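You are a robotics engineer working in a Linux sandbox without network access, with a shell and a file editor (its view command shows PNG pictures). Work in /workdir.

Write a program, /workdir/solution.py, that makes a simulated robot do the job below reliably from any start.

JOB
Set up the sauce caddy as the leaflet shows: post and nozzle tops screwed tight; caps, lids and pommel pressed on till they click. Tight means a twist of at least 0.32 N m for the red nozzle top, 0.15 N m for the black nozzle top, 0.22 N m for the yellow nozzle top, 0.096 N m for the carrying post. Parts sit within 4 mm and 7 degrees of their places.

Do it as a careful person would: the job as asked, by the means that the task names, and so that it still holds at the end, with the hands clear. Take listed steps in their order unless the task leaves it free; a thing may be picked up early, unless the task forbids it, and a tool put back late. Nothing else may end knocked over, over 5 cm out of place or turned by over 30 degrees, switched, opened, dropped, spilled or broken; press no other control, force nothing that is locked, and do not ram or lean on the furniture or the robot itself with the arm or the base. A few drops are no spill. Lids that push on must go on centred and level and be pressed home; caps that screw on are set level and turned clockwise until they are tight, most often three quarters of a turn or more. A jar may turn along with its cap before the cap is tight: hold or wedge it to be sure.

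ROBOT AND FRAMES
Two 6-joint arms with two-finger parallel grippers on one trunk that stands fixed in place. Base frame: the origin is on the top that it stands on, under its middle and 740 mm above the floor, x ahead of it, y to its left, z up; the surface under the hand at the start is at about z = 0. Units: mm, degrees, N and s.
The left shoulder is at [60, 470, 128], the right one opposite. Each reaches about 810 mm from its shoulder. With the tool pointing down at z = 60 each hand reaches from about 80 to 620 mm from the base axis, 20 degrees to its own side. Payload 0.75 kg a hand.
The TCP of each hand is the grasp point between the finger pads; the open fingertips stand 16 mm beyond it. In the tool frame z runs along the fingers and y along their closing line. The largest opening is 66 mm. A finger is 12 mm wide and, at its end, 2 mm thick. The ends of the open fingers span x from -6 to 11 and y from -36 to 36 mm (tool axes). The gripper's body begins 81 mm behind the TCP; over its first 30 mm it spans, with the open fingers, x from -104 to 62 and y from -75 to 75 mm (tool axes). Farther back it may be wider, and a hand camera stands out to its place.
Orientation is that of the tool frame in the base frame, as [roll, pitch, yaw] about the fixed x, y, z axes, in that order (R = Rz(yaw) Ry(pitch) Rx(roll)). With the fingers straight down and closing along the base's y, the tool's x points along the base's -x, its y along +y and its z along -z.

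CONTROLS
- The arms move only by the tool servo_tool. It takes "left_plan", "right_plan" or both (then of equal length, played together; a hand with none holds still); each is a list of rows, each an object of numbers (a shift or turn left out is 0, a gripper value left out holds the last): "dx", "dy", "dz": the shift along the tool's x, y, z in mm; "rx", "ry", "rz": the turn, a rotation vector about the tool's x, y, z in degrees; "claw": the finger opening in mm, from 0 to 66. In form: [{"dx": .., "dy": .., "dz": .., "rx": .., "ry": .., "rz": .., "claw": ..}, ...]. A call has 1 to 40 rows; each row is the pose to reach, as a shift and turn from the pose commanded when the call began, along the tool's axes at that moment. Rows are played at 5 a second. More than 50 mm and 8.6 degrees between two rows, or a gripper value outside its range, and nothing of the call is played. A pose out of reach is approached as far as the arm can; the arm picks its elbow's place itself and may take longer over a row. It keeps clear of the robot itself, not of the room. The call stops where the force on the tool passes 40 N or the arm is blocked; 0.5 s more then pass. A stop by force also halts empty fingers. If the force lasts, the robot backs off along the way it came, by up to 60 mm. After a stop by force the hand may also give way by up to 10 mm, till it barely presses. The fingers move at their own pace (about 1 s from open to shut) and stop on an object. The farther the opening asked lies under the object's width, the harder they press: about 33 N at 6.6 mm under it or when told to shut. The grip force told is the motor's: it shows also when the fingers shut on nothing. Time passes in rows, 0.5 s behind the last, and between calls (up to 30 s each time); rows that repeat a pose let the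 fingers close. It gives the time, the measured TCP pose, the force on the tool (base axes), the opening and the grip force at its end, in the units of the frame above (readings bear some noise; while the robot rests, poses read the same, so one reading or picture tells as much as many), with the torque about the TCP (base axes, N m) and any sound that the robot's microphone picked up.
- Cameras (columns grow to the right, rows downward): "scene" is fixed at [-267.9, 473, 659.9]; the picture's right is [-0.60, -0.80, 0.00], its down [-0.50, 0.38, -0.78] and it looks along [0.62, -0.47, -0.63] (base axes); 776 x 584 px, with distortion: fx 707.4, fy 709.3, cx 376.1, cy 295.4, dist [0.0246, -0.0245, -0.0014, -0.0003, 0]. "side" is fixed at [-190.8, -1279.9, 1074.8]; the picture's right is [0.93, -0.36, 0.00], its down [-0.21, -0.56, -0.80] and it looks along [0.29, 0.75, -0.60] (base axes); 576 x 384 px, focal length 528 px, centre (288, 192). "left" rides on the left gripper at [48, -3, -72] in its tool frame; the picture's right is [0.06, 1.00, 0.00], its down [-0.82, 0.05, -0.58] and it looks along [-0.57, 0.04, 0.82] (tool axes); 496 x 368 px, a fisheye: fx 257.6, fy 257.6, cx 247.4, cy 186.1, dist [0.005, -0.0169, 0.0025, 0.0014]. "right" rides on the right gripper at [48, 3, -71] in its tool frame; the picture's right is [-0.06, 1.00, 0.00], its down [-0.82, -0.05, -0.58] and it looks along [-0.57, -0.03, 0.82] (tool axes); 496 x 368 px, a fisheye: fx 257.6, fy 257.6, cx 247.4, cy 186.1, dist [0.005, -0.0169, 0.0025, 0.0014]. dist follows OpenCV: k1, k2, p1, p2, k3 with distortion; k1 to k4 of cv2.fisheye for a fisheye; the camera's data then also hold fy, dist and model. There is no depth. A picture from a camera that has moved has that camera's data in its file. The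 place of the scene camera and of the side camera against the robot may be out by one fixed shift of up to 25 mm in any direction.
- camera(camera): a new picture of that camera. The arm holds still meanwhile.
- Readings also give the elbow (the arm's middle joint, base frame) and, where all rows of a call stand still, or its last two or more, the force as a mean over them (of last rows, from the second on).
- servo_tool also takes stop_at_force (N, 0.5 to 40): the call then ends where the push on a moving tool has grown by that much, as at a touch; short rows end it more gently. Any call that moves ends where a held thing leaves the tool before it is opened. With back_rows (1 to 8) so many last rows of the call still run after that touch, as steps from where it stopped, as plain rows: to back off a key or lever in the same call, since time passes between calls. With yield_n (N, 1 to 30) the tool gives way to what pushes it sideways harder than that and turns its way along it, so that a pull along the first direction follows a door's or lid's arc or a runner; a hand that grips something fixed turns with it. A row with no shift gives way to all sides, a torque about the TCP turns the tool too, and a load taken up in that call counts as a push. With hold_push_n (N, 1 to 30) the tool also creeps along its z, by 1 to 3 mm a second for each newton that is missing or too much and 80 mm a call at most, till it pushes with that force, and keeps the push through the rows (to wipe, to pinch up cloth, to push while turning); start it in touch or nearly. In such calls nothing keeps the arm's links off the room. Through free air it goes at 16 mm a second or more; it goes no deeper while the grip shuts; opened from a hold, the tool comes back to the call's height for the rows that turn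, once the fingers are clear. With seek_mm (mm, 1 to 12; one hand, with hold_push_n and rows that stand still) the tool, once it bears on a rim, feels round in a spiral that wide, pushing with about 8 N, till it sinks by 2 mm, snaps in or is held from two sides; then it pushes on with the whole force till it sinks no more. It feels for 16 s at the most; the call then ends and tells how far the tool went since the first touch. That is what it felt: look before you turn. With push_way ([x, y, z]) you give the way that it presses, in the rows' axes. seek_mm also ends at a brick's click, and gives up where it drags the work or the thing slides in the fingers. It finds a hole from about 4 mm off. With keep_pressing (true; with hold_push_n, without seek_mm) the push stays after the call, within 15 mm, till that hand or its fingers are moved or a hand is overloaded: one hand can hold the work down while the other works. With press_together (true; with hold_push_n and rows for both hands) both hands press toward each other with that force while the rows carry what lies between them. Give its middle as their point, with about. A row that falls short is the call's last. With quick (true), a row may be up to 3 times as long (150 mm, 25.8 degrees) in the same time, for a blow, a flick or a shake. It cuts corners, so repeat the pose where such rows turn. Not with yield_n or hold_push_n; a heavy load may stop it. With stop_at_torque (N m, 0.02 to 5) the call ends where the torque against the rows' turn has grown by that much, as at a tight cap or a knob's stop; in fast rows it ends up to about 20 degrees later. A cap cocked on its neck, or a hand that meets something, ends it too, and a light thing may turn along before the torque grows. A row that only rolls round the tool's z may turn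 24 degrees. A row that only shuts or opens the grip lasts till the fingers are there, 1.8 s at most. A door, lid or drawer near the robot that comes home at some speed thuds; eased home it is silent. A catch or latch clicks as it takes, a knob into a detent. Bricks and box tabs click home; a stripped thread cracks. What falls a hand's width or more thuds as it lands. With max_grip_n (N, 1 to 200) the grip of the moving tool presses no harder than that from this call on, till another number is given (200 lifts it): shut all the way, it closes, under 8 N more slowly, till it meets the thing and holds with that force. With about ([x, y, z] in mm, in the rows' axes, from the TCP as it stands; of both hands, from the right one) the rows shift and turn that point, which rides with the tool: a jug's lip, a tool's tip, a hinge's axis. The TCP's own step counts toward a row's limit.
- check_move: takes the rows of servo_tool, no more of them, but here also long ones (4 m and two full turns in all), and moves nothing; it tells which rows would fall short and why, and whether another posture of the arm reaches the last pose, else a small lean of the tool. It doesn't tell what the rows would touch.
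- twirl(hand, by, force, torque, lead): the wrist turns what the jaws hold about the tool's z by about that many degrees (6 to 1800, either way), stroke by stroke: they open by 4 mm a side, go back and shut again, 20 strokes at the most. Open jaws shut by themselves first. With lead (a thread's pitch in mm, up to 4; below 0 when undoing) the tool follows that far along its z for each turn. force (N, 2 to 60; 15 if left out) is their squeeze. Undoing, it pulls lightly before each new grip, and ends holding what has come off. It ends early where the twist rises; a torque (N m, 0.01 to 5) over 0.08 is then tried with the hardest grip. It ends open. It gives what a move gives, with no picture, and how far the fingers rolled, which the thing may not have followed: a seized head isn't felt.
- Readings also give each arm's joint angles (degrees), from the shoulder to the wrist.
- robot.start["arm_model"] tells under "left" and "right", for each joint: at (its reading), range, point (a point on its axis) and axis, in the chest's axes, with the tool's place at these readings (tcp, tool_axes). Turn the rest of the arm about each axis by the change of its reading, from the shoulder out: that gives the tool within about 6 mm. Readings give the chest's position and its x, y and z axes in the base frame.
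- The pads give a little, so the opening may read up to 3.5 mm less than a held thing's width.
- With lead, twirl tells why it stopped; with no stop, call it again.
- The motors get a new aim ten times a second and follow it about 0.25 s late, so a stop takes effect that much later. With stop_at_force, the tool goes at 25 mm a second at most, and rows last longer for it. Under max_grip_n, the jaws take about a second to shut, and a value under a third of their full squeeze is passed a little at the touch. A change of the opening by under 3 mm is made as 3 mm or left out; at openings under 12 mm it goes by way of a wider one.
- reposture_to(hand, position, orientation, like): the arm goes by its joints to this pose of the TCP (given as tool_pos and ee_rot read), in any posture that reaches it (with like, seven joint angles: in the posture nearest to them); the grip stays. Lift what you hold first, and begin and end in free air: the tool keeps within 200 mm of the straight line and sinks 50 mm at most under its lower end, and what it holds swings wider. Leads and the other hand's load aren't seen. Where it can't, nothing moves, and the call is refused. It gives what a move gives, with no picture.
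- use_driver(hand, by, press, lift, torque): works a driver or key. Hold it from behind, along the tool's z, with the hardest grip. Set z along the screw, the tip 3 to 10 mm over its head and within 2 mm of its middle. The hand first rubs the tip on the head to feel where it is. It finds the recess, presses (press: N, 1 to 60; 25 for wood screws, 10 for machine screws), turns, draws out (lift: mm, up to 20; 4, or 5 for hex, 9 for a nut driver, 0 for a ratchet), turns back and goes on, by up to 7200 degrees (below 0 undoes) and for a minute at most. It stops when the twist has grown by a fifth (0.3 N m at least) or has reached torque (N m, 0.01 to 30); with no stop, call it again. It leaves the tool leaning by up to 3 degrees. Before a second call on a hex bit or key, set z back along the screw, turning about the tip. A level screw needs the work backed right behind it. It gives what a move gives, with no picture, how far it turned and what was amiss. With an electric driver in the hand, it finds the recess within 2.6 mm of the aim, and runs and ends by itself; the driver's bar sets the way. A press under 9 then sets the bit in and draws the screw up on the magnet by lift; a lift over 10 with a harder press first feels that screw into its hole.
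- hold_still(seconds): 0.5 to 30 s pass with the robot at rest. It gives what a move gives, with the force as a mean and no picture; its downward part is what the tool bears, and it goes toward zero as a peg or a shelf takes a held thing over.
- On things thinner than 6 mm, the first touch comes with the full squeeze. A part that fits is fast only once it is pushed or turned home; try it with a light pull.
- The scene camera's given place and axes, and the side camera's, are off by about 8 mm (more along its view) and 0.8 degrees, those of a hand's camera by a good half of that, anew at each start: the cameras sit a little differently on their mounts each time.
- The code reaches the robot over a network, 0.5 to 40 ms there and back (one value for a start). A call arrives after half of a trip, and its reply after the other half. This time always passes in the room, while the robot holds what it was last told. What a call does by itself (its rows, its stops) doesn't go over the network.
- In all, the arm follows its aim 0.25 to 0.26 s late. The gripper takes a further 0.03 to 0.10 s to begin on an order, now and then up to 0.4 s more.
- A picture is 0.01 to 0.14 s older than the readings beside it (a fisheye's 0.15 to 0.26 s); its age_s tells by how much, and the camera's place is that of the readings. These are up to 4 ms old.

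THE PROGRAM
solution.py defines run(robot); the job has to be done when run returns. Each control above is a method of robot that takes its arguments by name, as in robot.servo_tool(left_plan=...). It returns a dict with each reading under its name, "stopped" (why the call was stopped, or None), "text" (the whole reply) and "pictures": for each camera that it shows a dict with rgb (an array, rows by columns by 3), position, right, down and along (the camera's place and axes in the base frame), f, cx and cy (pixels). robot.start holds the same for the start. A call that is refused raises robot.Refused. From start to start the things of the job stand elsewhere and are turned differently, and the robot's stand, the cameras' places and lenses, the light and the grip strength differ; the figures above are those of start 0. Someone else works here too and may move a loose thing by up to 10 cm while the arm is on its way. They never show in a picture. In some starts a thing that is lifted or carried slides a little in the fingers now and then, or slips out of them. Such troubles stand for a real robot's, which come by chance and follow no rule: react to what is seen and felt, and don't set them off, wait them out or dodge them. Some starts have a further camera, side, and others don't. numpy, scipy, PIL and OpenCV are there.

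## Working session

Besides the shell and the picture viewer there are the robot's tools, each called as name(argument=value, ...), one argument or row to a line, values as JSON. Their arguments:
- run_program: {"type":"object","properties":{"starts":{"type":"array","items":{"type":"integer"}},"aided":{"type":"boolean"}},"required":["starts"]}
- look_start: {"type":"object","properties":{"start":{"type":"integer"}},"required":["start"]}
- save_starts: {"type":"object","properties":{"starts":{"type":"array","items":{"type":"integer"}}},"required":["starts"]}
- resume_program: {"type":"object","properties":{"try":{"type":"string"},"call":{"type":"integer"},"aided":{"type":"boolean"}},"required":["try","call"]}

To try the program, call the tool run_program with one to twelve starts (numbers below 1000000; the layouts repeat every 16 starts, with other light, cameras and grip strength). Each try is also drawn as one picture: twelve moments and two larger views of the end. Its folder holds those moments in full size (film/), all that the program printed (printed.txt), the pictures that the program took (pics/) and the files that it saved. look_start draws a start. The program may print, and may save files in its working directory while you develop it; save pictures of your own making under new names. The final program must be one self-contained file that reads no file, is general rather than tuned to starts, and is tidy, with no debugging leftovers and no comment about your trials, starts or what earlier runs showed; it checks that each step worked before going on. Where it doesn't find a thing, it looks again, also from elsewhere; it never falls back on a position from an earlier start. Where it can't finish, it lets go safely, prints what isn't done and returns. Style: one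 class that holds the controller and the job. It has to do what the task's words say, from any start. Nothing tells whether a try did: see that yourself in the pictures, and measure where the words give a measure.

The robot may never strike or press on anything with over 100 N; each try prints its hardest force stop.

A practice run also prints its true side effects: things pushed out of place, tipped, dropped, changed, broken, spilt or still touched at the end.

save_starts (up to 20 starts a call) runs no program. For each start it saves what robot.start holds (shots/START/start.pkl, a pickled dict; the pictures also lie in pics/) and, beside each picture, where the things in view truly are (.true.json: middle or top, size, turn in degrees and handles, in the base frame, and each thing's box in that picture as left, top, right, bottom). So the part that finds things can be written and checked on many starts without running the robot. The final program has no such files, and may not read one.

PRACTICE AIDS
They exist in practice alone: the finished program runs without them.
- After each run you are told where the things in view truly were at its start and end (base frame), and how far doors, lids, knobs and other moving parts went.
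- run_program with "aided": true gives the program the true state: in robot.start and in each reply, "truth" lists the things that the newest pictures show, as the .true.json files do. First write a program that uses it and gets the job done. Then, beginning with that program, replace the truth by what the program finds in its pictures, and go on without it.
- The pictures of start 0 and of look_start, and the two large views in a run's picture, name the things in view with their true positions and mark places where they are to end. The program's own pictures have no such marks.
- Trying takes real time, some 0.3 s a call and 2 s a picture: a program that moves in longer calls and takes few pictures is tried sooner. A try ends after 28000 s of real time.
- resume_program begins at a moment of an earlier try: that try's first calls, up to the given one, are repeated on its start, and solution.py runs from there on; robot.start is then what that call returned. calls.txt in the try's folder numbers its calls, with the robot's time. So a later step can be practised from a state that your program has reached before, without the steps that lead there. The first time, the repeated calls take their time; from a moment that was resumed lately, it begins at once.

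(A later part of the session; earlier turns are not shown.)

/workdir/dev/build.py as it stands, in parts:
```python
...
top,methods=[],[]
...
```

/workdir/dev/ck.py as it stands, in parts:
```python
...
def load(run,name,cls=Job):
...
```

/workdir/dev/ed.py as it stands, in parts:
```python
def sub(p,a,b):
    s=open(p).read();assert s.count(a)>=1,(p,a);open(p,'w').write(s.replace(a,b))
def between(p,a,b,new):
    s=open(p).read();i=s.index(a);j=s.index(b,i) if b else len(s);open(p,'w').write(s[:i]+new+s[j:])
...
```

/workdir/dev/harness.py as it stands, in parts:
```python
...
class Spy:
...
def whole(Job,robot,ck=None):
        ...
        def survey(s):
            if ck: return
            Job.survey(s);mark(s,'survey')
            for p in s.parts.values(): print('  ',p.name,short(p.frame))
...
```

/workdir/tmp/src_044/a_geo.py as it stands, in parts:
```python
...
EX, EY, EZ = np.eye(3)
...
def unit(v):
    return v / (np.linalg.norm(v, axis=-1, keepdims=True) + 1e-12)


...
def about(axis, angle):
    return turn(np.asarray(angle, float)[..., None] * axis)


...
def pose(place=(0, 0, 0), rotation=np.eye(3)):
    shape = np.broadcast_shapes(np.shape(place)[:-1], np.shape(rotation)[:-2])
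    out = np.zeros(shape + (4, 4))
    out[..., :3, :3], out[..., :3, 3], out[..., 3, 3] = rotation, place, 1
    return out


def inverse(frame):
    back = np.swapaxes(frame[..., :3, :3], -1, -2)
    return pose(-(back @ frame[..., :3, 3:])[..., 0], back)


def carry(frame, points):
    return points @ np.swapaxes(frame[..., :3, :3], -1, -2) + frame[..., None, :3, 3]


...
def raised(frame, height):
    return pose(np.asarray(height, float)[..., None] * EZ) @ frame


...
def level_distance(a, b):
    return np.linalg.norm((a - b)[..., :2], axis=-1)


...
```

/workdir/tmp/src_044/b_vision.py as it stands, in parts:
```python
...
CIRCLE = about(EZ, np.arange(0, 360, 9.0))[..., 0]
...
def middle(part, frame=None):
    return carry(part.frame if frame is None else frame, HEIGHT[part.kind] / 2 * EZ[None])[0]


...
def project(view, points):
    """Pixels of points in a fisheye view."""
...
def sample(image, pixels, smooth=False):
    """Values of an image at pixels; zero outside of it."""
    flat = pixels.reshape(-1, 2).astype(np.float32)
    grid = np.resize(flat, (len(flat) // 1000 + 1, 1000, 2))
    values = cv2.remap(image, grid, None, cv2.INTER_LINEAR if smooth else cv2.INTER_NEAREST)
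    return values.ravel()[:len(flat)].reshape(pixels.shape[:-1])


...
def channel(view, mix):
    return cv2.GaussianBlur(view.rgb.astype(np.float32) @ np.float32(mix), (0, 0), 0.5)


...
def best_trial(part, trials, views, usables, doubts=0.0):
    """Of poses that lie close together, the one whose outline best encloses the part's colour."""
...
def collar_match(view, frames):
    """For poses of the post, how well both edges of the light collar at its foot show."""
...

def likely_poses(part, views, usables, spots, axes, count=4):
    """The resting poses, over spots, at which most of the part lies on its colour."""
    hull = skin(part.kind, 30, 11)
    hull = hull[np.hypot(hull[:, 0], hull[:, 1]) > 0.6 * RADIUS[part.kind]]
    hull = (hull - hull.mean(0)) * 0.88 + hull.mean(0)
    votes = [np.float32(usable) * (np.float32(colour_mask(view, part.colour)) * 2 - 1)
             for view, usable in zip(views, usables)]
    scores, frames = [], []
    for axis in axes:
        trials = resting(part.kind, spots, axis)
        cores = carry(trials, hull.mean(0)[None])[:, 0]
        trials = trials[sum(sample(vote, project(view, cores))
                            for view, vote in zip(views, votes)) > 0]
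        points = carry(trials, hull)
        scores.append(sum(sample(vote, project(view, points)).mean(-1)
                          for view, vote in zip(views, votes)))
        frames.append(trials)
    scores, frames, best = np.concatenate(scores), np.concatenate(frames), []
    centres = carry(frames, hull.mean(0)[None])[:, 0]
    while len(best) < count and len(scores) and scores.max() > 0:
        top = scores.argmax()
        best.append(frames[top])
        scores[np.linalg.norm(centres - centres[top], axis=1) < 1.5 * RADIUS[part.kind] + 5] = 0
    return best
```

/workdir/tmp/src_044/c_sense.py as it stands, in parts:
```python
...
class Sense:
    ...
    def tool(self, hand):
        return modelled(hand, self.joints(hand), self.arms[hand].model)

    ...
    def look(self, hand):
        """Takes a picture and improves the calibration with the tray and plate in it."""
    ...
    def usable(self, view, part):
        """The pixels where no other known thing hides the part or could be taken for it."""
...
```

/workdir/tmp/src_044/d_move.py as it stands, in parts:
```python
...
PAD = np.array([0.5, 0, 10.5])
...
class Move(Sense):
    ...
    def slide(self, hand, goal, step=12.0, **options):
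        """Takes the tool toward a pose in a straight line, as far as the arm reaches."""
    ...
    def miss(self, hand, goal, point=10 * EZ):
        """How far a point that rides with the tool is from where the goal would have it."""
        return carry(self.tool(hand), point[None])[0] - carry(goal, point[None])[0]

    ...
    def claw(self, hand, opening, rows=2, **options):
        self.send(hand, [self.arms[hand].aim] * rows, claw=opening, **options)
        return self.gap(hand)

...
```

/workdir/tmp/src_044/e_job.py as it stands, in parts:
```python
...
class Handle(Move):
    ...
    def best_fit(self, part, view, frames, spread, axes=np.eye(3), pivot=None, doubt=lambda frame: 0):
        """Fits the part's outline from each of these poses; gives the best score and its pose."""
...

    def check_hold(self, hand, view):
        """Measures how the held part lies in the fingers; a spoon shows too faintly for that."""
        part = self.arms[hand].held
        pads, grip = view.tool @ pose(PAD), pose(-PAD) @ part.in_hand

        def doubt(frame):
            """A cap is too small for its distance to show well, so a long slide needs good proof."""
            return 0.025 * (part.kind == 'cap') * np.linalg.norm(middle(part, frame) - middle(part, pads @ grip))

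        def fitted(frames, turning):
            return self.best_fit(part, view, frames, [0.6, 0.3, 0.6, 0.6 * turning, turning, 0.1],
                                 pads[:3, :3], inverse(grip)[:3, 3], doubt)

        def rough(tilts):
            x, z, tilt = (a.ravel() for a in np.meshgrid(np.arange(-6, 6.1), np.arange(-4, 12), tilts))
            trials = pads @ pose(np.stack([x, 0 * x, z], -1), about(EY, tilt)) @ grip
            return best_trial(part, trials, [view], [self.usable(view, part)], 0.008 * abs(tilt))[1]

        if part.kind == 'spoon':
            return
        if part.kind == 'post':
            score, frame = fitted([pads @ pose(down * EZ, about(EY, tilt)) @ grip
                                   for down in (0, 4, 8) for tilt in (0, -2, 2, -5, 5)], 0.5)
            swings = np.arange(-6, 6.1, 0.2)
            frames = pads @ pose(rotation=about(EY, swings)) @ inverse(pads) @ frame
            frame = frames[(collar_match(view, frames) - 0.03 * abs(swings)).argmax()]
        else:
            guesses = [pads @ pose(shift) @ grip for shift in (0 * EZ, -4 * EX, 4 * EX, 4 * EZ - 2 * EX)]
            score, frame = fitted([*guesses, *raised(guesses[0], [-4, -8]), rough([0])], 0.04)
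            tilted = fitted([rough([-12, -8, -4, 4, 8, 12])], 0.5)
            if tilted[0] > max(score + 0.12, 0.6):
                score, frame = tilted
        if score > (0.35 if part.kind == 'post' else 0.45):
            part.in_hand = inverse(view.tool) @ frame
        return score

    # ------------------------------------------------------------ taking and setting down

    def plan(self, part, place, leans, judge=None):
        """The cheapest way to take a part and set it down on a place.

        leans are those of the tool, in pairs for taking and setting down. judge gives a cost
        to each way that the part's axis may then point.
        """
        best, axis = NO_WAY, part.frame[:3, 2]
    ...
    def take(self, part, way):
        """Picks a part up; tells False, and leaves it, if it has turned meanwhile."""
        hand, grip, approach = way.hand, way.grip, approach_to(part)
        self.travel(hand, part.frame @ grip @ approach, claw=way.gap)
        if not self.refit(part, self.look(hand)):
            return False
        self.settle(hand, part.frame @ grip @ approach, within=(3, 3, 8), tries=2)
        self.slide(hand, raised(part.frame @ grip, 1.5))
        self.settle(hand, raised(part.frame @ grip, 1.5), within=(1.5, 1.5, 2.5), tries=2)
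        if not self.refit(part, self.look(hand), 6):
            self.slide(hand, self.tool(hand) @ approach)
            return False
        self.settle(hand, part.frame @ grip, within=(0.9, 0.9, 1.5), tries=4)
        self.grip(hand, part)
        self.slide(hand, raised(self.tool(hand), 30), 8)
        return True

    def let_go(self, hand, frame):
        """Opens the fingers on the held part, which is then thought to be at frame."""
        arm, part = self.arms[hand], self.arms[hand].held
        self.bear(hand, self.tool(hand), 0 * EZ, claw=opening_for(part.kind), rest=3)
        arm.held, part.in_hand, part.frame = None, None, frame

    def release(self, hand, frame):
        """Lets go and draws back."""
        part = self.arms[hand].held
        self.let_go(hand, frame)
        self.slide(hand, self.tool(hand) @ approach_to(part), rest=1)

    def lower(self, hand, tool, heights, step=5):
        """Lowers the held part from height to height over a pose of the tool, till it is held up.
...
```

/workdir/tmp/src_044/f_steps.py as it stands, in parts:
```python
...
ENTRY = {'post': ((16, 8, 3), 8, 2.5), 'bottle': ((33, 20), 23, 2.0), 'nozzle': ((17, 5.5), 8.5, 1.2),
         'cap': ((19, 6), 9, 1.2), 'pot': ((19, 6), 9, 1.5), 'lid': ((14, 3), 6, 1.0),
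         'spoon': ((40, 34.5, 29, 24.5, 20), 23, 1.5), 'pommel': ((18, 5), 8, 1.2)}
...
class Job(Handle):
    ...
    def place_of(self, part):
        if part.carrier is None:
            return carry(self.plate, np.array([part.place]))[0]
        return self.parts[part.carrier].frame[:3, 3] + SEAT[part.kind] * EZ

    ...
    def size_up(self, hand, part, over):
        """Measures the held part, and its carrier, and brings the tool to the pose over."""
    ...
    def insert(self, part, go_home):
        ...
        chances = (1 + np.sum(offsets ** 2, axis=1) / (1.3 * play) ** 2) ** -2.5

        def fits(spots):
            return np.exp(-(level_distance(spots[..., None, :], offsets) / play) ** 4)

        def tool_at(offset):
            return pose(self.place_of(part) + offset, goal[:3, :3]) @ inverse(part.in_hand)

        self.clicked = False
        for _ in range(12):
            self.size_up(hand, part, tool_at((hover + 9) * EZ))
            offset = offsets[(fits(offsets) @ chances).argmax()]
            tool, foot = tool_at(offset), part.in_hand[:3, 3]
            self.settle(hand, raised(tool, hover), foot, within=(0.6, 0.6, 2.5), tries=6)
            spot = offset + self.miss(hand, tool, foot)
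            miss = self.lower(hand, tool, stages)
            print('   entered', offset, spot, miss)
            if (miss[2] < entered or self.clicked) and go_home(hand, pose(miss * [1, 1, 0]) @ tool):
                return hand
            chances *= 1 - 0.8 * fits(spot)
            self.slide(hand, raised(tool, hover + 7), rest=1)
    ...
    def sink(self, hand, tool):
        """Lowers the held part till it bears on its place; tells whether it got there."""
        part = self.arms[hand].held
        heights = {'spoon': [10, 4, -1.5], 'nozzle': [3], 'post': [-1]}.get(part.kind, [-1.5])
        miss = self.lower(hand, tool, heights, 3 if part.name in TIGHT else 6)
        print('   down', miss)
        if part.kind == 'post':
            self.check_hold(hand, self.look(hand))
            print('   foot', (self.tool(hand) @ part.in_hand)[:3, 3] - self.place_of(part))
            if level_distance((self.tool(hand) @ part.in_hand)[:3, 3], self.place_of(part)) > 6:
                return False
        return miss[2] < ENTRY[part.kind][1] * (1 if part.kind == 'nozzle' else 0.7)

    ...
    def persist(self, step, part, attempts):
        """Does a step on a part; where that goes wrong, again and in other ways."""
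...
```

```bash
cd /workdir/dev; export OMP_NUM_THREADS=1 OPENBLAS_NUM_THREADS=1; cat t77.py; timeout 300 python t77.py 2>&1 | tail -40; cat harness.py
```

```text
from ck import *
for run in sys.argv[1:]:
    c=load(run,'end')
    for v in views(run,c):
        if not v.state: continue
        by=v.state['by']
        if not v.state['arms'][v.hand][1]: continue
        restore(c,v);p=c.arms[v.hand].held
        if p.kind in('spoon','post'): continue
        old=p.in_hand;rec=[]
        bf=c.best_fit
        def spy(part,view,frames,*a):
            r=[bf(part,view,[f],*a) for f in frames];rec.append([(s,np.linalg.norm(middle(part,f)-middle(part,v.tool@old))) for s,f in r]);return bf(part,view,frames,*a)
        c.best_fit=spy
        s=c.check_hold(v.hand,v);del c.best_fit
        d=middle(p,p.in_hand)-middle(p,old)
        tr=[t for t in (v.truth or []) if p.colour in t['name'] and p.kind in t['name']]
        if np.linalg.norm(d)>3.5 or s<.55: print(run[9:],v.n,by[-3:-1],p.name,d,'%.2f'%s,' '.join('%.2f/%.0f'%x for r in rec for x in r),flush=True)
import sys,pickle,time,os,traceback,copy
import numpy as np
np.set_printoptions(suppress=True,linewidth=170,precision=1)
def snapshot(c):
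    return dict(parts={k:(p.frame,p.in_hand,p.done) for k,p in c.parts.items()},arms={h:(a.model.copy(),a.held and a.held.name) for h,a in c.arms.items()},gains=dict(c.gains),plate=c.plate,by=[f.name for f in traceback.extract_stack() if '/src/' in f.filename or 'solution' in f.filename])
def truth(c,*words):
    for e in c.robot.log[::-1]:
        if e['name']=='camera':
            return [(t['name'][:9],np.round(t['centre'],1).tolist(),t['yaw'],t['tilt']) for t in e['r'].get('truth',[]) if any(w in t['name'] for w in words)]
class Spy:
    "robot wrapper that logs"
    def __init__(s,r,n=0): s.r=r;s.start=r.start;s.Refused=r.Refused;s.log=[];s.n=n;s.c=None
    def __getattr__(s,name):
        f=getattr(s.r,name)
        def g(**k):
            r=f(**k);s.n+=1
            s.log.append(dict(n=s.n,name=name,k=k,r=r,last=s.c.now if s.c is not None and name=='camera' else None,state=snapshot(s.c) if s.c is not None and name=='camera' else None))
            t=[l for l in r['text'].split('\n') if not l.startswith(('left_','right_','chest','clock','stops so')) and 'joints allow' not in l] if name!='camera' else []
            if t: print(f'   [{s.n} {name}]',' | '.join(t)[:420])
            return r
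        return g
def mark(c,name):
    d={k:v for k,v in vars(c).items() if k!='robot'}
    pickle.dump((c.robot.n,d),open(f'ck_{name}.pkl','wb'));print(f'MARK {name} call {c.robot.n} t={c.now["clock"]}')
def begin(cls,robot,ck=None):
    sys.stdout=open('out.txt','w',buffering=1)
    s=Spy(robot);c=cls(s);s.c=c
    if ck:
        s.n,d=pickle.load(open(ck,'rb'));P=c.parts;vars(c).update(d);upgrade(c,P)
        for a in c.arms.values(): vars(a).setdefault('way',np.zeros(6));vars(a).setdefault('parked',True);vars(a).setdefault('busy',False)
        if 'left_tool_pos' in robot.start: c.now=robot.start
    return c
def end(c): pickle.dump(dict(start=c.robot.start,log=c.robot.log),open('log.pkl','wb'));mark(c,'end')
def guard(c,f):
    try: f()
    except Exception: traceback.print_exc(file=sys.stdout)
    end(c)
def st(c,h,tag=''):
    M=c.tool(h);print(tag,h[0],'tcp',M[:3,3],'z',(M[:3,2]*57.3).round(1)[:2],'gap',c.gap(h),'grip',c.now[h+'_grip_force'],'F',c.now[h+'_force'],'M',c.now[h+'_moment'],'t',c.now['clock'])
def sideview(c,h,target,dist,yaws,leans,minclear=6):
    "tool pose whose camera has target ~18 deg above its axis"
    import e_job as J
    best=None
    for l in leans:
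        for y in yaws:
            R=J.facing(y,l);T=J.pose(np.array(target,float)-R@(c.arms[h].mount[:3,3]+dist*J.unit(np.array([-.25,0,1]))),R)
            q=c.joints_for(h,T)
            if J.joint_room(q)>0 and c.clearance(h,q[None],66)[0]>minclear: print('sideview',y,l);return T

def short(v):
    from types import SimpleNamespace as N
    if isinstance(v,N): return getattr(v,'name',None) or ('view' if hasattr(v,'rgb') else '{'+' '.join(f'{k}={short(x)}' for k,x in vars(v).items())+'}')
    if isinstance(v,np.ndarray):
        if v.shape==(4,4): return f'<{v[:3,3]} z{(v[:3,2]*57.3).round(1)}>'
        return str(v.round(2)) if v.size<10 else f'arr{v.shape}'
    if isinstance(v,(tuple,list)): return '('+','.join(short(x) for x in v[:6])+')'
    if isinstance(v,float): return f'{v:.2f}'
    return str(v)
def trace(cls,names):
    "subclass that prints calls and results"
    class T(cls): pass
    depth=[0]
    def wrap(n):
        f=getattr(cls,n)
        def g(s,*a,**k):
            pre='  '*depth[0];depth[0]+=1;n0=s.robot.n
            big=n in('take','mount','survey','recover')
            if big: print(pre+f'>{n}',*[short(x) for x in a],f'[{n0}] t={s.now["clock"]}')
            try: r=f(s,*a,**k)
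            except Exception as e: print(pre+f'!{n}',*[short(x) for x in a][:1],repr(e),f'[{s.robot.n}]');raise
            finally: depth[0]-=1
            extra=''
            for x in a:
                if hasattr(x,'kind') and n in('refit','inspect','find','sight'): extra=('%.2f '%x.score if n=='refit' else '')+short(x.frame)
            if n=='check_hold': extra=short(s.arms[a[0]].held.in_hand)
            if n=='look': r_=f'agree {r.agree}'
            else: r_=short(r)
            print(pre+f'{n}',*[short(x) for x in a][:1],'->',r_,extra,f'[{s.robot.n}]')
            return r
        setattr(T,n,g)
    for n in names.split():
        if hasattr(cls,n): wrap(n)
    return T

def upgrade(c,P):
    "old checkpoints -> current part list"
    old=c.parts
    if 'brown pommel' in old:
        old['pommel']=old.pop('brown pommel');old['first spoon'],old['third spoon']=old['third spoon'],old['first spoon']
        for k,p in P.items():
            p.frame=old[k].frame
            if p.place is not None and np.hypot(*(p.frame[:2,3]-p.place[:2]))<6 or p.kind=='nozzle' and p.frame[2,3]>100: p.placed=p.done=True
        c.parts=P
    else:
        for k,p in P.items():
            for a,v in vars(p).items(): vars(old[k]).setdefault(a,v)
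            old[k].colour,old[k].place=p.colour,p.place

NAMES='mount take refit check_hold hand_over righting inspect find set_down sight reach_round recover put_aside press_from_above'
def whole(Job,robot,ck=None):
    class X(Job):
        def mount(s,p):
            Job.mount(s,p);mark(s,p.name.replace(' ','_'))
        def survey(s):
            if ck: return
            Job.survey(s);mark(s,'survey')
            for p in s.parts.values(): print('  ',p.name,short(p.frame))
        def recover(s,p):
            mark(s,f'trouble{s.robot.n}');Job.recover(s,p)
    c=begin(trace(X,NAMES),robot,ck)
    guard(c,lambda:print('LEFT OVER',c.work() or c.finish(),'plate',short(c.plate),heading_(c.plate)))
def heading_(f): return round(float(np.degrees(np.arctan2(f[1,0],f[0,0]))),2)
```

```bash
cd /workdir/dev; export OMP_NUM_THREADS=1 OPENBLAS_NUM_THREADS=1; (timeout 500 python t77.py 043_start3{3,4,5,6,7,8} > ../tmp/o1.txt 2>&1 & timeout 500 python t77.py 043_start39 043_start4{0,1,2,3,4} > ../tmp/o2.txt 2>&1; wait); cat ../tmp/o1.txt ../tmp/o2.txt | cut -c1-110; grep -h "slipped" ../runs/04[23]_*/out.txt ../runs/039_*/out.txt | grep -v '^ *!' | sort | uniq -c
```

```text
33 85 ['set_down', 'look'] black cap [-1.6 -0.   4.2] 0.76 0.74/0 0.06/4 0.15/4 0.79/5 0.15/4 -0.02/8 0.66/7 0
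35 346 ['size_up', 'look'] black nozzle [-4.  -0.1  0.4] 0.90 0.42/1 0.93/4 0.28/4 0.34/4 0.29/4 0.21/8 0.93/4
36 91 ['set_down', 'look'] black cap [-1.5  0.1  4. ] 0.79 0.78/0 0.05/4 0.18/4 0.82/4 0.18/4 -0.00/8 0.78/0 0
36 114 ['set_down', 'look'] red cap [-6.2 -0.  -2.2] 0.55 0.01/0 0.04/4 -0.04/4 -0.10/4 -0.02/4 -0.22/8 0.58/7
37 48 ['set_down', 'look'] black cap [-2.7  0.   3.7] 0.71 0.64/0 0.08/4 0.09/4 0.74/5 0.11/4 -0.06/8 0.69/5 0
39 448 ['set_down', 'look'] black cap [-1.2 -0.   4.1] 0.79 0.77/1 0.03/4 0.17/4 0.82/4 0.16/4 0.00/8 0.49/7 0
42 114 ['set_down', 'look'] red cap [-0.1 -0.  -3.8] 0.87 0.26/0 0.56/4 0.07/4 0.12/4 0.09/4 -0.01/8 0.53/3 0.
42 489 ['size_up', 'look'] black cap [-3.8 -0.1 -0.6] 0.79 0.17/0 0.82/4 0.06/4 0.04/4 0.05/4 -0.11/8 0.48/6 0
42 570 ['size_up', 'look'] blue pot [-4.4  0.1 -0.8] 0.79 0.22/0 0.82/4 0.20/4 0.35/5 0.21/4 0.21/8 0.79/5 0.6
43 559 ['size_up', 'look'] blue pot [-3.7 -0.2 -0.4] 0.69 0.25/0 0.72/4 0.19/4 0.25/4 0.20/4 0.19/8 0.67/6 0.6
44 93 ['set_down', 'look'] red cap [-5.4 -0.2  5.6] 0.60 0.47/1 0.53/3 0.06/4 0.38/5 0.54/4 0.63/8 0.45/11 0.4
44 170 ['set_down', 'look'] yellow bottle [-0.8  0.2  4.9] 0.90 0.65/1 0.40/3 0.53/5 0.93/5 0.93/5 0.56/8 0.92
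44 518 ['size_up', 'look'] green pot [ 3.2  0.1 -2.1] 0.71 0.63/1 0.28/4 0.74/4 0.52/4 0.40/5 0.39/8 0.60/1 0.
44 594 ['size_up', 'look'] orange lid [-0.1  0.  -4.1] 0.95 0.64/2 0.39/4 0.24/4 0.38/4 0.34/4 0.32/8 0.98/4 0
```

```bash
cd /workdir; for d in runs/042_* runs/043_*; do echo "$d $(grep 'LEFT OVER' $d/out.txt) $(grep 'MARK end' $d/out.txt)"; done; ls runs/044_start49; cat runs/044_start49/printed.txt | head; cat dev/rep.sh
```

```text
runs/042_start46 LEFT OVER [] plate <[-0.6 -0.6  0. ] z[ 0.   0.  57.3]> 0.21 MARK end call 743 t=1093.2
runs/042_start48 LEFT OVER [] plate <[0.6 2.2 0. ] z[ 0.   0.  57.3]> -0.18 MARK end call 763 t=1036.0
runs/043_start33 LEFT OVER [] plate <[-0.1  0.6  0. ] z[ 0.   0.  57.3]> -0.11 MARK end call 734 t=1055.3
runs/043_start34 LEFT OVER [] plate <[-0.3 -0.3  0. ] z[ 0.   0.  57.3]> 0.03 MARK end call 1074 t=1411.9
runs/043_start35 LEFT OVER [] plate <[-0.5  1.9  0. ] z[ 0.   0.  57.3]> 0.46 MARK end call 814 t=1148.8
runs/043_start36 LEFT OVER [] plate <[-0.3 -0.4  0. ] z[ 0.   0.  57.3]> -0.18 MARK end call 780 t=1138.0
runs/043_start37 LEFT OVER [] plate <[-0.9 -0.6  0. ] z[ 0.   0.  57.3]> -0.05 MARK end call 764 t=1090.6
runs/043_start38 LEFT OVER [] plate <[-2.4 -0.9  0. ] z[ 0.   0.  57.3]> -0.04 MARK end call 812 t=1143.8
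runs/043_start39 LEFT OVER [] plate <[-1.4  2.1  0. ] z[ 0.   0.  57.3]> 0.77 MARK end call 720 t=1098.0
runs/043_start40 LEFT OVER [] plate <[-0.3  0.5  0. ] z[ 0.   0.  57.3]> 0.27 MARK end call 752 t=1099.8
runs/043_start41 LEFT OVER [] plate <[-2.8  3.4  0. ] z[ 0.   0.  57.3]> 0.65 MARK end call 804 t=1162.9
runs/043_start42 LEFT OVER [] plate <[-1.6  1.9  0. ] z[ 0.   0.  57.3]> 0.83 MARK end call 741 t=1075.0
runs/043_start43 LEFT OVER [] plate <[-0.5  0.1  0. ] z[ 0.   0.  57.3]> 0.07 MARK end call 723 t=1014.2
runs/043_start44 LEFT OVER [] plate <[-1.4 -0.8  0. ] z[ 0.   0.  57.3]> 0.03 MARK end call 763 t=1052.5
calls.txt
film
film.png
pics
printed.txt
solution.py
red cap: the red cap is not where it was
The caddy is set up.
#!/bin/bash
# short report per run
for r in "$@"; do echo "== $r"; grep -nE "^[a-z]+( [a-z]+)?: |LEFT OVER|Error|force on the tool|   foot" runs/$r/out.txt | cut -c1-190; done
```

```bash
cd /workdir/dev; export OMP_NUM_THREADS=1 OPENBLAS_NUM_THREADS=1; cat > t86.py <<'E'
from ck import *
O=pickle.load(open('../tmp/t84_0.pkl','rb'))+pickle.load(open('../tmp/t84_1.pkl','rb'));O.sort(key=lambda o:o[0])
for name,R,T,pads,grip in O:
    s,d,t,N=(np.array([r[i] for r in R],float) for i in (0,1,2,4))
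    print(f'{name:12} h0 {inverse(grip)[2,3]:.0f}',' '.join('%2.0f'%(100*s[(d==k)&(abs(t)<7)].max()) for k in range(-4,37,4)),' | T',' '.join('%3.0f'%(100*T[(d==k)&(abs(t)<7)].max()) for k in range(-4,37,4)))
E
python t86.py; grep -h -A3 -m1 "entered" ../runs/043_*/out.txt | grep -E "down|entered" | head -30
```

```text
039_27:107   h0 107 63 78 67 66 63 66 58 54 51 53 52  | T  29  66  11  19  25  18  15  15  15  18  15
039_27:83    h0 107 54 65 62 56 55 51 54 58 50 50 51  | T  48  65  23   2   6  19  19  19  16  19  18
039_30:106   h0 107 70 68 63 54 53 52 45 45 46 47 51  | T  44  43  14  14  28  30  15  16  11  16  21
042_46:105   h0 108 60 72 68 61 58 56 55 56 53 57 61  | T  41  67  23  11  23  23   9   8  11  15  13
042_46:91    h0 109 55 58 60 55 47 49 48 52 51 57 59  | T  63  61  10   7  25  23  11  14  13  12  16
042_46:98    h0 108 55 65 61 58 58 54 47 49 55 55 58  | T  41  49  18   8  17  23  21  10  17  19  14
042_48:112   h0 109 70 70 59 58 54 63 63 53 57 57 55  | T  34  31  20  25  38  37  39  33  33  36  36
042_48:122   h0 109 79 69 58 55 55 65 64 62 63 57 58  | T  35  36  26  21  30  34  37  31  33  29  36
043_33:133   h0 105 64 69 51 56 53 55 61 56 59 57 55  | T  29  22  16   9  23  29  30  31  32  33  30
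043_33:138   h0 105 82 70 51 46 48 52 61 56 63 56 58  | T  30  32  15  16  21  27  27  32  35  34  30
043_34:145   h0 107 76 65 56 49 50 59 61 64 64 62 54  | T  37  31  27  22  21  36  34  27  24  27  32
043_34:153   h0 106 77 69 58 57 51 60 61 60 66 65 67  | T  39  43  28  22  24  31  29  28  28  26  29
043_34:159   h0 106 80 66 58 56 50 57 59 62 62 64 70  | T  31  33  26  26  29  30  31  28  23  21  26
043_34:169   h0 106 77 64 58 55 54 57 56 57 65 62 60  | T  31  36  24  24  26  32  30  29  23  21  27
043_35:121   h0 107 84 68 53 53 57 59 63 66 56 61 57  | T  31  32  16  25  31  37  37  32  29  29  28
043_35:128   h0 106 79 64 59 57 55 58 60 57 58 57 61  | T  33  28  18  19  32  38  38  36  30  29  27
043_36:131   h0 111 67 54 55 56 50 50 55 55 48 48 48  | T  62  43  36  24  29  31  28  25  24  33  38
043_36:139   h0 111 71 59 56 58 56 60 59 58 53 56 56  | T  60  43  37  24  33  33  28  27  28  29  35
043_37:83    h0 112 74 53 51 43 55 50 55 56 56 53 60  | T  45  37  26  28  32  30  28  27  22  24  24
043_37:93    h0 112 70 57 54 52 45 53 52 56 54 54 58  | T  47  30  22  29  30  33  32  31  24  24  25
043_38:117   h0 108 61 63 55 56 57 53 52 47 49 50 55  | T  50  49  13  23  30  25  11  17  21  20  16
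043_38:127   h0 108 63 63 58 55 54 53 43 46 48 51 54  | T  53  50  17  13  19  20  19  14  14  15  14
043_38:132   h0 108 60 58 57 50 49 45 43 42 43 46 48  | T  55  56  12  18  27  24  20  14  14  15  16
043_39:64    h0 106 63 61 55 54 57 64 52 45 49 46 47  | T  30  27  24  23  33  35  36  36  36  37  36
043_39:71    h0 106 57 52 57 59 55 60 53 51 53 52 55  | T  25  35  17  23  35  38  38  35  35  33  39
043_40:104   h0 104 45 48 46 49 45 48 48 49 43 45 40  | T  49  36  40  30  28  27  30  32  29  24  30
043_40:111   h0 104 46 49 45 48 44 42 41 43 44 52 53  | T  52  44  32  22  24  27  30  29  26  22  18
043_41:108   h0 106 60 71 69 59 49 52 44 45 47 50 55  | T  49  45  13   8  18  23  17  18  14  15  10
043_41:116   h0 106 58 69 59 53 56 58 45 43 45 50 51  | T  41  46  17   9  13  21  18  18  18  16  15
043_41:122   h0 106 70 81 71 64 62 68 56 53 51 50 57  | T  31  58  13   9  25  22  17  10  11  18  20
043_42:145   h0 110 86 74 57 56 46 53 60 56 58 59 57  | T  49  47  21  20  30  34  34  31  28  22  28
043_42:151   h0 110 78 64 54 52 45 48 54 61 58 60 55  | T  46  45  27  21  32  33  34  30  24  31  34
043_43:104   h0 103 65 69 65 60 55 52 42 45 46 46 49  | T  38  42  14  11  22  19  11  16  17  15  16
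043_43:114   h0 103 68 68 59 61 59 61 55 52 50 49 47  | T  42  47  11   8  19  21  12  14  14  17  19
043_44:106   h0 109 58 61 55 50 48 51 45 49 52 50 55  | T  49  37  10  14  22  22  13  12  14  20  25
043_44:111   h0 109 63 66 58 48 55 48 46 43 49 50 57  | T  48  39  12  16  27  18  12   9   9  20  26
044_51:161   h0 108 21 17 18 16 16 14 19 14 16 29 19  | T  16  16  33  25  31  29  25  20  17  17  12
044_51:172   h0 108 16 13 19 15 15 18 14 17 14  7 12  | T  23  27  27  44  39  37  28  25  23  29  41
044_51:183   h0 108 19 19 20 18 23 19 19 21 12 11 16  | T  21  22  23  28  29  26  15   4   2   0  18
044_51:193   h0 108 19 20 20 19 16 12 18 16 18 20 13  | T  17  24  23  20  17  35  36  35  26  12  27
044_51:201   h0 108 16 14 22 21 11 17 18 13 13 15 14  | T  26  18  18  11  20  37  37  37  23  11  24
045_51:161   h0 108 35 39 31 39 32 38 55 37 39 36 41  | T  17  20  16  20  34  55  55  51  36  11  18
   entered [0. 0. 0.] [-0.4 -0.4 14.2] [ 1.  -0.5  2.5]
   down [0.2 0.4 2.6]
   entered [0. 0. 0.] [ 0.   0.2 16.9] [ 0.2  0.9 11.8]
   entered [ 0.  -0.8  0. ] [ 0.4 -0.5 16.4] [ 1.   1.9 11.9]
   entered [0. 0. 0.] [-0.5  0.  15.1] [-0.5 -0.8  4.1]
   down [1.2 0.1 2. ]
   entered [0. 0. 0.] [ 0.6  0.3 15. ] [ 0.6 -0.2  2.2]
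   down [0.1 0.4 0.3]
   entered [0. 0. 0.] [-0.5  0.8 15.3] [ 1.3 -0.9  4. ]
   down [-1.7 -0.   1. ]
   entered [0. 0. 0.] [-0.2 -0.3 15.7] [ 0.   1.  11.8]
   entered [0.8 0.8 0. ] [ 0.4  0.4 15.9] [-0.4  0.2  3.2]
   down [0.6 0.4 1.8]
   entered [0. 0. 0.] [ 0.6 -0.5 16.5] [-0.1  0.3  3.4]
   down [ 0.8 -0.5  1.3]
   entered [0. 0. 0.] [-0.2  0.4 15.5] [1.  0.8 3.9]
   down [0.1 1.6 1.9]
   entered [0. 0. 0.] [-0.5  0.6 15. ] [0.1 0.3 6.1]
   entered [ 0.8 -0.8  0. ] [ 0.4 -0.4 15.6] [-1.2  0.9  2.8]
   down [0.1 0.5 2.8]
   entered [0. 0. 0.] [ 0.4  0.1 15.4] [ 0.4 -0.5  3.5]
   down [-0.1  1.1  2.2]
   entered [0. 0. 0.] [ 1.5  1.6 19.5] [-0.7  1.4  1.3]
   down [ 0.1 -0.   1.3]
   entered [0. 0. 0.] [ 0.4 -0.1 16.5] [-0.3 -0.1  4.8]
   down [0.  0.4 2.5]
```

```bash
cd /workdir/dev; export OMP_NUM_THREADS=1 OPENBLAS_NUM_THREADS=1; cat ed.py; cat > e90.py <<'E'
from ed import *
sub(V,'''def likely_poses(''','''def top_match(view, frames):
    """For poses of the post, how well the picture's edges run along the rims and sides of its top."""
    light = cv2.GaussianBlur(np.log(channel(view, np.ones(3) / 3) + 15), (0, 0), 1.0)
    slope = (cv2.Sobel(light, -1, 1, 0) + 1j * cv2.Sobel(light, -1, 0, 1)) / 8
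    grain = np.complex64(slope ** 2 / (abs(slope) ** 2 + 0.015 ** 2))
    toward = unit((inverse(frames[0]) @ view.camera)[:3, 3] * [1, 1, 0])
    arc = about(EZ, np.arange(-108, 109, 9.0)) @ toward
    rims = np.vstack([9 * arc + 158 * EZ, 4.2 * CIRCLE[::3] + 171 * EZ])
    sides = np.vstack([(9 if z < 158 else 4.7) * arc[[2, -3]] + z * EZ for z in (148, 154, 161, 164, 167)])
    frames = frames[:, None] @ pose(np.arange(-2, 2.1, 0.5)[:, None] * EZ)
    pixels, ahead = (project(view, carry(frames, np.vstack([rims + k * np.cross(EZ, rims), sides + k * EZ])))
                     for k in (0, 0.02))
    seen = sample(grain.real.copy(), pixels, True) + 1j * sample(grain.imag.copy(), pixels, True)
    return (seen * (unit(ahead - pixels) @ [1j, 1]) ** 2).real.mean(-1).max(-1)


def likely_poses(''')
between(H,"        if part.kind == 'spoon':\n            return\n        if part.kind == 'post':","            guesses = [pads @ pose(shift)",'''        def slid(tilts):
            return [fitted([pads @ pose(rotation=about(EY, tilt)) @ grip @ pose(along * EZ)], 0.5)
                    for along in inverse(grip)[2, 3] - np.arange(104, 145, 4) for tilt in tilts]

        if part.kind == 'spoon':
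            return
        if part.kind == 'post':
            fits = [fitted([pads @ pose(down * EZ, about(EY, tilt)) @ grip
                            for down in (0, 4, 8) for tilt in (0, -2, 2, -5, 5)], 0.5)]
            fits += slid((0, -3, 3) if fits[0][0] > 0.3 else range(-30, 31, 3))
            scores, frames = (np.array(column) for column in zip(*fits))
            score, frame = fits[(scores + top_match(view, frames) - 0.22 * (np.arange(len(fits)) > 0)).argmax()]
            swings = np.arange(-6, 6.1, 0.2)
            frames = pads @ pose(rotation=about(EY, swings)) @ inverse(pads) @ frame
            frame = frames[(collar_match(view, frames) - 0.03 * abs(swings)).argmax()]
        else:
''')
E
cat ed.py >/dev/null
```

```text
def sub(p,a,b):
    s=open(p).read();assert s.count(a)>=1,(p,a);open(p,'w').write(s.replace(a,b))
def between(p,a,b,new):
    s=open(p).read();i=s.index(a);j=s.index(b,i) if b else len(s);open(p,'w').write(s[:i]+new+s[j:])
G,V,S,M,H,J=['/workdir/src/'+f for f in('a_geo.py','b_vision.py','c_sense.py','d_move.py','e_job.py','f_steps.py')]
```

```bash
cd /workdir/dev; export OMP_NUM_THREADS=1 OPENBLAS_NUM_THREADS=1; cat > e90.py <<'E'
from ed import *
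sub(V,'''def likely_poses(''','''def top_match(view, frames):
    """For poses of the post, how well the picture's edges run along the rims and sides of its top."""
    light = cv2.GaussianBlur(np.log(channel(view, np.ones(3) / 3) + 15), (0, 0), 1.0)
    slope = (cv2.Sobel(light, -1, 1, 0) + 1j * cv2.Sobel(light, -1, 0, 1)) / 8
    grain = np.complex64(slope ** 2 / (abs(slope) ** 2 + 0.015 ** 2))
    toward = unit((inverse(frames[0]) @ view.camera)[:3, 3] * [1, 1, 0])
    arc = about(EZ, np.arange(-108, 109, 9.0)) @ toward
    rims = np.vstack([9 * arc + 158 * EZ, 4.2 * CIRCLE[::3] + 171 * EZ])
    sides = np.vstack([(9 if z < 158 else 4.7) * arc[[2, -3]] + z * EZ for z in (148, 154, 161, 164, 167)])
    frames = frames[:, None] @ pose(np.arange(-2, 2.1, 0.5)[:, None] * EZ)
    pixels, ahead = (project(view, carry(frames, np.vstack([rims + k * np.cross(EZ, rims), sides + k * EZ])))
                     for k in (0, 0.02))
    seen = sample(grain.real.copy(), pixels, True) + 1j * sample(grain.imag.copy(), pixels, True)
    return (seen * (unit(ahead - pixels) @ [1j, 1]) ** 2).real.mean(-1).max(-1)


def likely_poses(''')
between(H,"    def check_hold(self","    # ------------------------------------------------------------ taking and setting down",'''    def fit_held_post(self, post, view):
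        """A score and a pose for the held post; that it has slid or swung far needs good proof."""
        pads, grip = view.tool @ pose(PAD), pose(-PAD) @ post.in_hand
        held_at = inverse(grip)[:3, 3]

        def fitted(*frames):
            return self.best_fit(post, view, frames, [0.6, 0.3, 0.6, 0.3, 0.5, 0.1], pads[:3, :3], held_at)

        fits = [fitted(*(pads @ pose(down * EZ, about(EY, tilt)) @ grip
                         for down in (0, 4, 8) for tilt in (0, -2, 2, -5, 5)))]
        tilts = (0, -3, 3) if fits[0][0] > 0.3 else range(-30, 31, 3)
        fits += [fitted(pads @ pose(rotation=about(EY, tilt)) @ grip @ pose((held_at[2] - height) * EZ))
                 for height in range(104, 145, 4) for tilt in tilts]
        scores, frames = (np.array(column) for column in zip(*fits))
        score, frame = fits[(scores + top_match(view, frames) - 0.22 * (np.arange(len(fits)) > 0)).argmax()]
        swings = np.arange(-6, 6.1, 0.2)
        frames = pads @ pose(rotation=about(EY, swings)) @ inverse(pads) @ frame
        return score, frames[(collar_match(view, frames) - 0.03 * abs(swings)).argmax()]

    def fit_held(self, part, view):
        """The same for a coloured part."""
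        pads, grip = view.tool @ pose(PAD), pose(-PAD) @ part.in_hand

        def doubt(frame):
            """A cap is too small for its distance to show well, so a long slide needs good proof."""
            return 0.025 * (part.kind == 'cap') * np.linalg.norm(middle(part, frame) - middle(part, pads @ grip))

        def fitted(frames, turning):
            return self.best_fit(part, view, frames, [0.6, 0.3, 0.6, 0.6 * turning, turning, 0.1],
                                 pads[:3, :3], inverse(grip)[:3, 3], doubt)

        def rough(tilts):
            x, z, tilt = (a.ravel() for a in np.meshgrid(np.arange(-6, 6.1), np.arange(-4, 12), tilts))
            trials = pads @ pose(np.stack([x, 0 * x, z], -1), about(EY, tilt)) @ grip
            return best_trial(part, trials, [view], [self.usable(view, part)], 0.008 * abs(tilt))[1]

        guesses = [pads @ pose(shift) @ grip for shift in (0 * EZ, -4 * EX, 4 * EX, 4 * EZ - 2 * EX)]
        straight = fitted([*guesses, *raised(guesses[0], [-4, -8]), rough([0])], 0.04)
        tilted = fitted([rough([-12, -8, -4, 4, 8, 12])], 0.5)
        return tilted if tilted[0] > max(straight[0] + 0.12, 0.6) else straight

    def check_hold(self, hand, view):
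        """Measures how the held part lies in the fingers, and tells whether that worked.

        A spoon shows too faintly for it.
        """
        part = self.arms[hand].held
        if part.kind == 'spoon':
            return False
        fit, enough = (self.fit_held_post, 0.35) if part.kind == 'post' else (self.fit_held, 0.45)
        score, frame = fit(part, view)
        print('   hold', part.name, round(score, 2))
        if score > enough:
            part.in_hand = inverse(view.tool) @ frame
        return score > enough

''')
sub(H,'''        """Picks a part up; tells False, and leaves it, if it has turned meanwhile."""''','''        """Picks a part up; tells False, and leaves it, if it has turned or does not come along."""''')
sub(H,'''        self.grip(hand, part)
        self.slide(hand, raised(self.tool(hand), 30), 8)
        return True
''','''        self.grip(hand, part)
        gripped = self.tool(hand)
        self.slide(hand, raised(gripped, 30), 8)
        if part.kind == 'post':
            self.check_hold(hand, self.look(hand))
            if (self.tool(hand) @ part.in_hand)[2, 3] < part.frame[2, 3] + 19:
                self.lower(hand, gripped, range(25, -1, -5))
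                self.release(hand, part.frame)
                return False
        return True
''')
sub(J,'''        self.clicked = False
        for _ in range(12):
''','''        self.clicked = False
        if part.kind == 'post':
            self.size_up(hand, part, tool_at(60 * EZ))
        for _ in range(12):
''')
between(J,"        if part.kind == 'post':\n            self.check_hold(hand, self.look(hand))\n            print('   foot'","        return miss[2] < ENTRY",'''        if part.kind == 'post':
            seen = self.check_hold(hand, self.look(hand))
            print('   foot', (self.tool(hand) @ part.in_hand)[:3, 3] - self.place_of(part))
            if not seen or level_distance((self.tool(hand) @ part.in_hand)[:3, 3], self.place_of(part)) > 6:
                return False
''')
E
python e90.py; cat > t87.py <<'E'
from ck import *
c=load('043_start33','end');p=c.parts['post'];ims=[]
for q in c.parts.values(): q.frame=None
P=pickle.load(open('../tmp/posts.pkl','rb'))
for name,v,old in P:
    pads=v.tool@pose(PAD);c.arms[v.hand].held=p;p.in_hand=old;t=time.time()
    s,f=c.fit_held_post(p,v);g=inverse(pads)@f;g0=pose(-PAD)@old
    print(f'{name:12} {s:.2f} h {inverse(g0)[2,3]:.0f} -> {inverse(g)[2,3]:.0f} tilt {np.degrees(np.arctan2(g0[0,2],-g0[2,2])):5.1f} -> {np.degrees(np.arctan2(g[0,2],-g[2,2])):5.1f}  {time.time()-t:.1f}s')
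E
python t87.py; cat build.py
```

```text
044_51:161   0.34 h 108 -> 128 tilt   0.0 ->  18.1  2.7s
044_51:172   0.91 h 108 -> 124 tilt   0.0 ->  24.6  2.4s
044_51:183   0.54 h 108 -> 120 tilt   0.0 ->  20.4  2.4s
044_51:193   0.47 h 108 -> 136 tilt   0.0 ->  17.0  2.5s
044_51:201   0.44 h 108 -> 108 tilt   0.0 ->  15.9  2.6s
045_51:161   0.52 h 108 -> 127 tilt   0.0 ->  -3.4  0.5s
043_33:133   0.69 h 105 -> 105 tilt  -0.1 ->  -0.7  0.4s
043_33:138   0.69 h 105 -> 104 tilt  -0.5 ->  -1.2  0.5s
043_34:145   0.88 h 107 -> 104 tilt   0.1 ->   0.1  0.5s
043_34:153   0.91 h 106 -> 104 tilt   2.6 ->  -0.1  0.5s
043_34:159   0.89 h 106 -> 104 tilt   2.2 ->  -0.8  0.4s
043_34:169   0.86 h 106 -> 104 tilt   1.7 ->  -0.6  0.4s
043_35:121   0.86 h 107 -> 104 tilt  -0.0 ->  -0.1  0.5s
043_35:128   0.79 h 106 -> 105 tilt  -1.0 ->  -1.3  0.4s
043_36:131   0.71 h 111 -> 108 tilt  -0.4 ->  -0.5  0.4s
043_36:139   0.70 h 111 -> 108 tilt  -0.4 ->  -0.8  0.5s
043_37:83    0.73 h 112 -> 107 tilt  -0.0 ->   0.8  0.5s
043_37:93    0.69 h 112 -> 108 tilt   0.7 ->   0.4  0.5s
043_38:117   0.64 h 108 -> 108 tilt -11.9 -> -13.2  0.5s
043_38:127   0.63 h 108 -> 108 tilt -13.2 -> -13.2  0.5s
043_38:132   0.55 h 108 -> 107 tilt -13.2 -> -13.8  0.5s
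043_39:64    0.62 h 106 -> 106 tilt   0.2 ->  -1.3  0.4s
043_39:71    0.61 h 106 -> 105 tilt  -0.2 ->  -1.3  0.5s
043_40:104   0.49 h 104 -> 104 tilt   0.2 ->  -1.6  0.4s
043_40:111   0.49 h 104 -> 104 tilt  -1.4 ->  -2.6  0.4s
043_41:108   0.70 h 106 -> 106 tilt -11.9 -> -12.9  0.5s
043_41:116   0.64 h 106 -> 106 tilt -12.7 -> -12.5  0.5s
043_41:122   0.81 h 106 -> 105 tilt -12.5 -> -12.7  0.5s
043_42:145   0.73 h 110 -> 110 tilt  -0.0 ->   0.1  0.5s
043_42:151   0.64 h 110 -> 110 tilt   0.1 ->   0.3  0.5s
043_43:104   0.69 h 103 -> 103 tilt -10.9 -> -12.2  0.5s
043_43:114   0.69 h 103 -> 103 tilt -11.8 -> -12.3  0.4s
043_44:106   0.60 h 109 -> 109 tilt -12.0 -> -13.2  0.5s
043_44:111   0.66 h 109 -> 109 tilt -12.8 -> -12.8  0.5s
042_46:91    0.60 h 109 -> 108 tilt -11.8 -> -13.1  0.5s
042_46:98    0.65 h 108 -> 108 tilt -13.3 -> -13.4  0.4s
042_46:105   0.72 h 108 -> 108 tilt -13.2 -> -14.7  0.5s
042_48:112   0.70 h 109 -> 109 tilt  -0.1 ->  -0.5  0.4s
042_48:122   0.69 h 109 -> 109 tilt  -0.5 ->  -0.3  0.4s
039_27:83    0.66 h 107 -> 107 tilt -11.8 -> -13.1  0.4s
039_27:107   0.69 h 107 -> 106 tilt  -9.5 -> -15.2  0.5s
039_30:106   0.69 h 107 -> 107 tilt -11.8 -> -12.8  0.5s
"""src/*.py -> one file with one class"""
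import re,sys
files=['a_geo','b_vision','c_sense','d_move','e_job','f_steps']
top,methods=[],[]
for f in files:
    s=open(f'/workdir/src/{f}.py').read()
    s=re.sub(r'^from [a-f]_\w+ import \*\n','',s,flags=re.M)
    s=re.sub(r"^ *print\('   .*\n",'',s,flags=re.M)
    s=re.sub(r"^ *part\.score = score\n",'',s,flags=re.M)
    m=re.search(r'^class (Sense|Move|Handle|Job)\b.*\n',s,flags=re.M)
    if m:
        rest=s[m.end():]
        e=re.search(r'^def ',rest,flags=re.M)
        tail=rest[e.start():] if e else ''
        top.append(s[:m.start()]);methods.append(rest[:e.start()] if e else rest)
    else: top.append(s)
out='\n\n\n'.join(t.strip('\n') for t in top)
out+='\n\n\nclass Job:\n    """Sees with the hand cameras, leads both arms, and puts the parts on one by one."""\n\n'
out+='\n\n'.join(m.strip('\n') for m in methods)+'\n\n\n'+tail
open(sys.argv[1] if len(sys.argv)>1 else '/workdir/tmp/built.py','w').write(out)
print(len(out.split('\n')),'lines, longest',max(map(len,out.split('\n'))))
```

```bash
cd /workdir
cat > solution.py <<'E'
import sys,os; sys.path[:0]=['/workdir/src','/workdir/dev']
from f_steps import *
from harness import *
def run(robot):
    mode='ABC'[int(os.getcwd().split('start')[-1])%3]
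    class P(Job):
        trick=False;tricked=False
        def grip(s,hand,part):
            Job.grip(s,hand,part)
            if mode!='A' and not s.tricked: s.trick=s.tricked=True
        def slide(s,hand,goal,*a,**k):
            if s.trick:
                s.trick=False
                s.claw(hand,30);Job.slide(s,hand,raised(goal,-9),8);s.claw(hand,0,max_grip_n=200)
                if mode=='C': goal=raised(goal,21)
            return Job.slide(s,hand,goal,*a,**k)
        def work(s):
            print('MODE',mode);s.survey();s.persist(s.mount,s.parts['post'],4)
    whole(P,robot)
E
```

```text
(no output)
```

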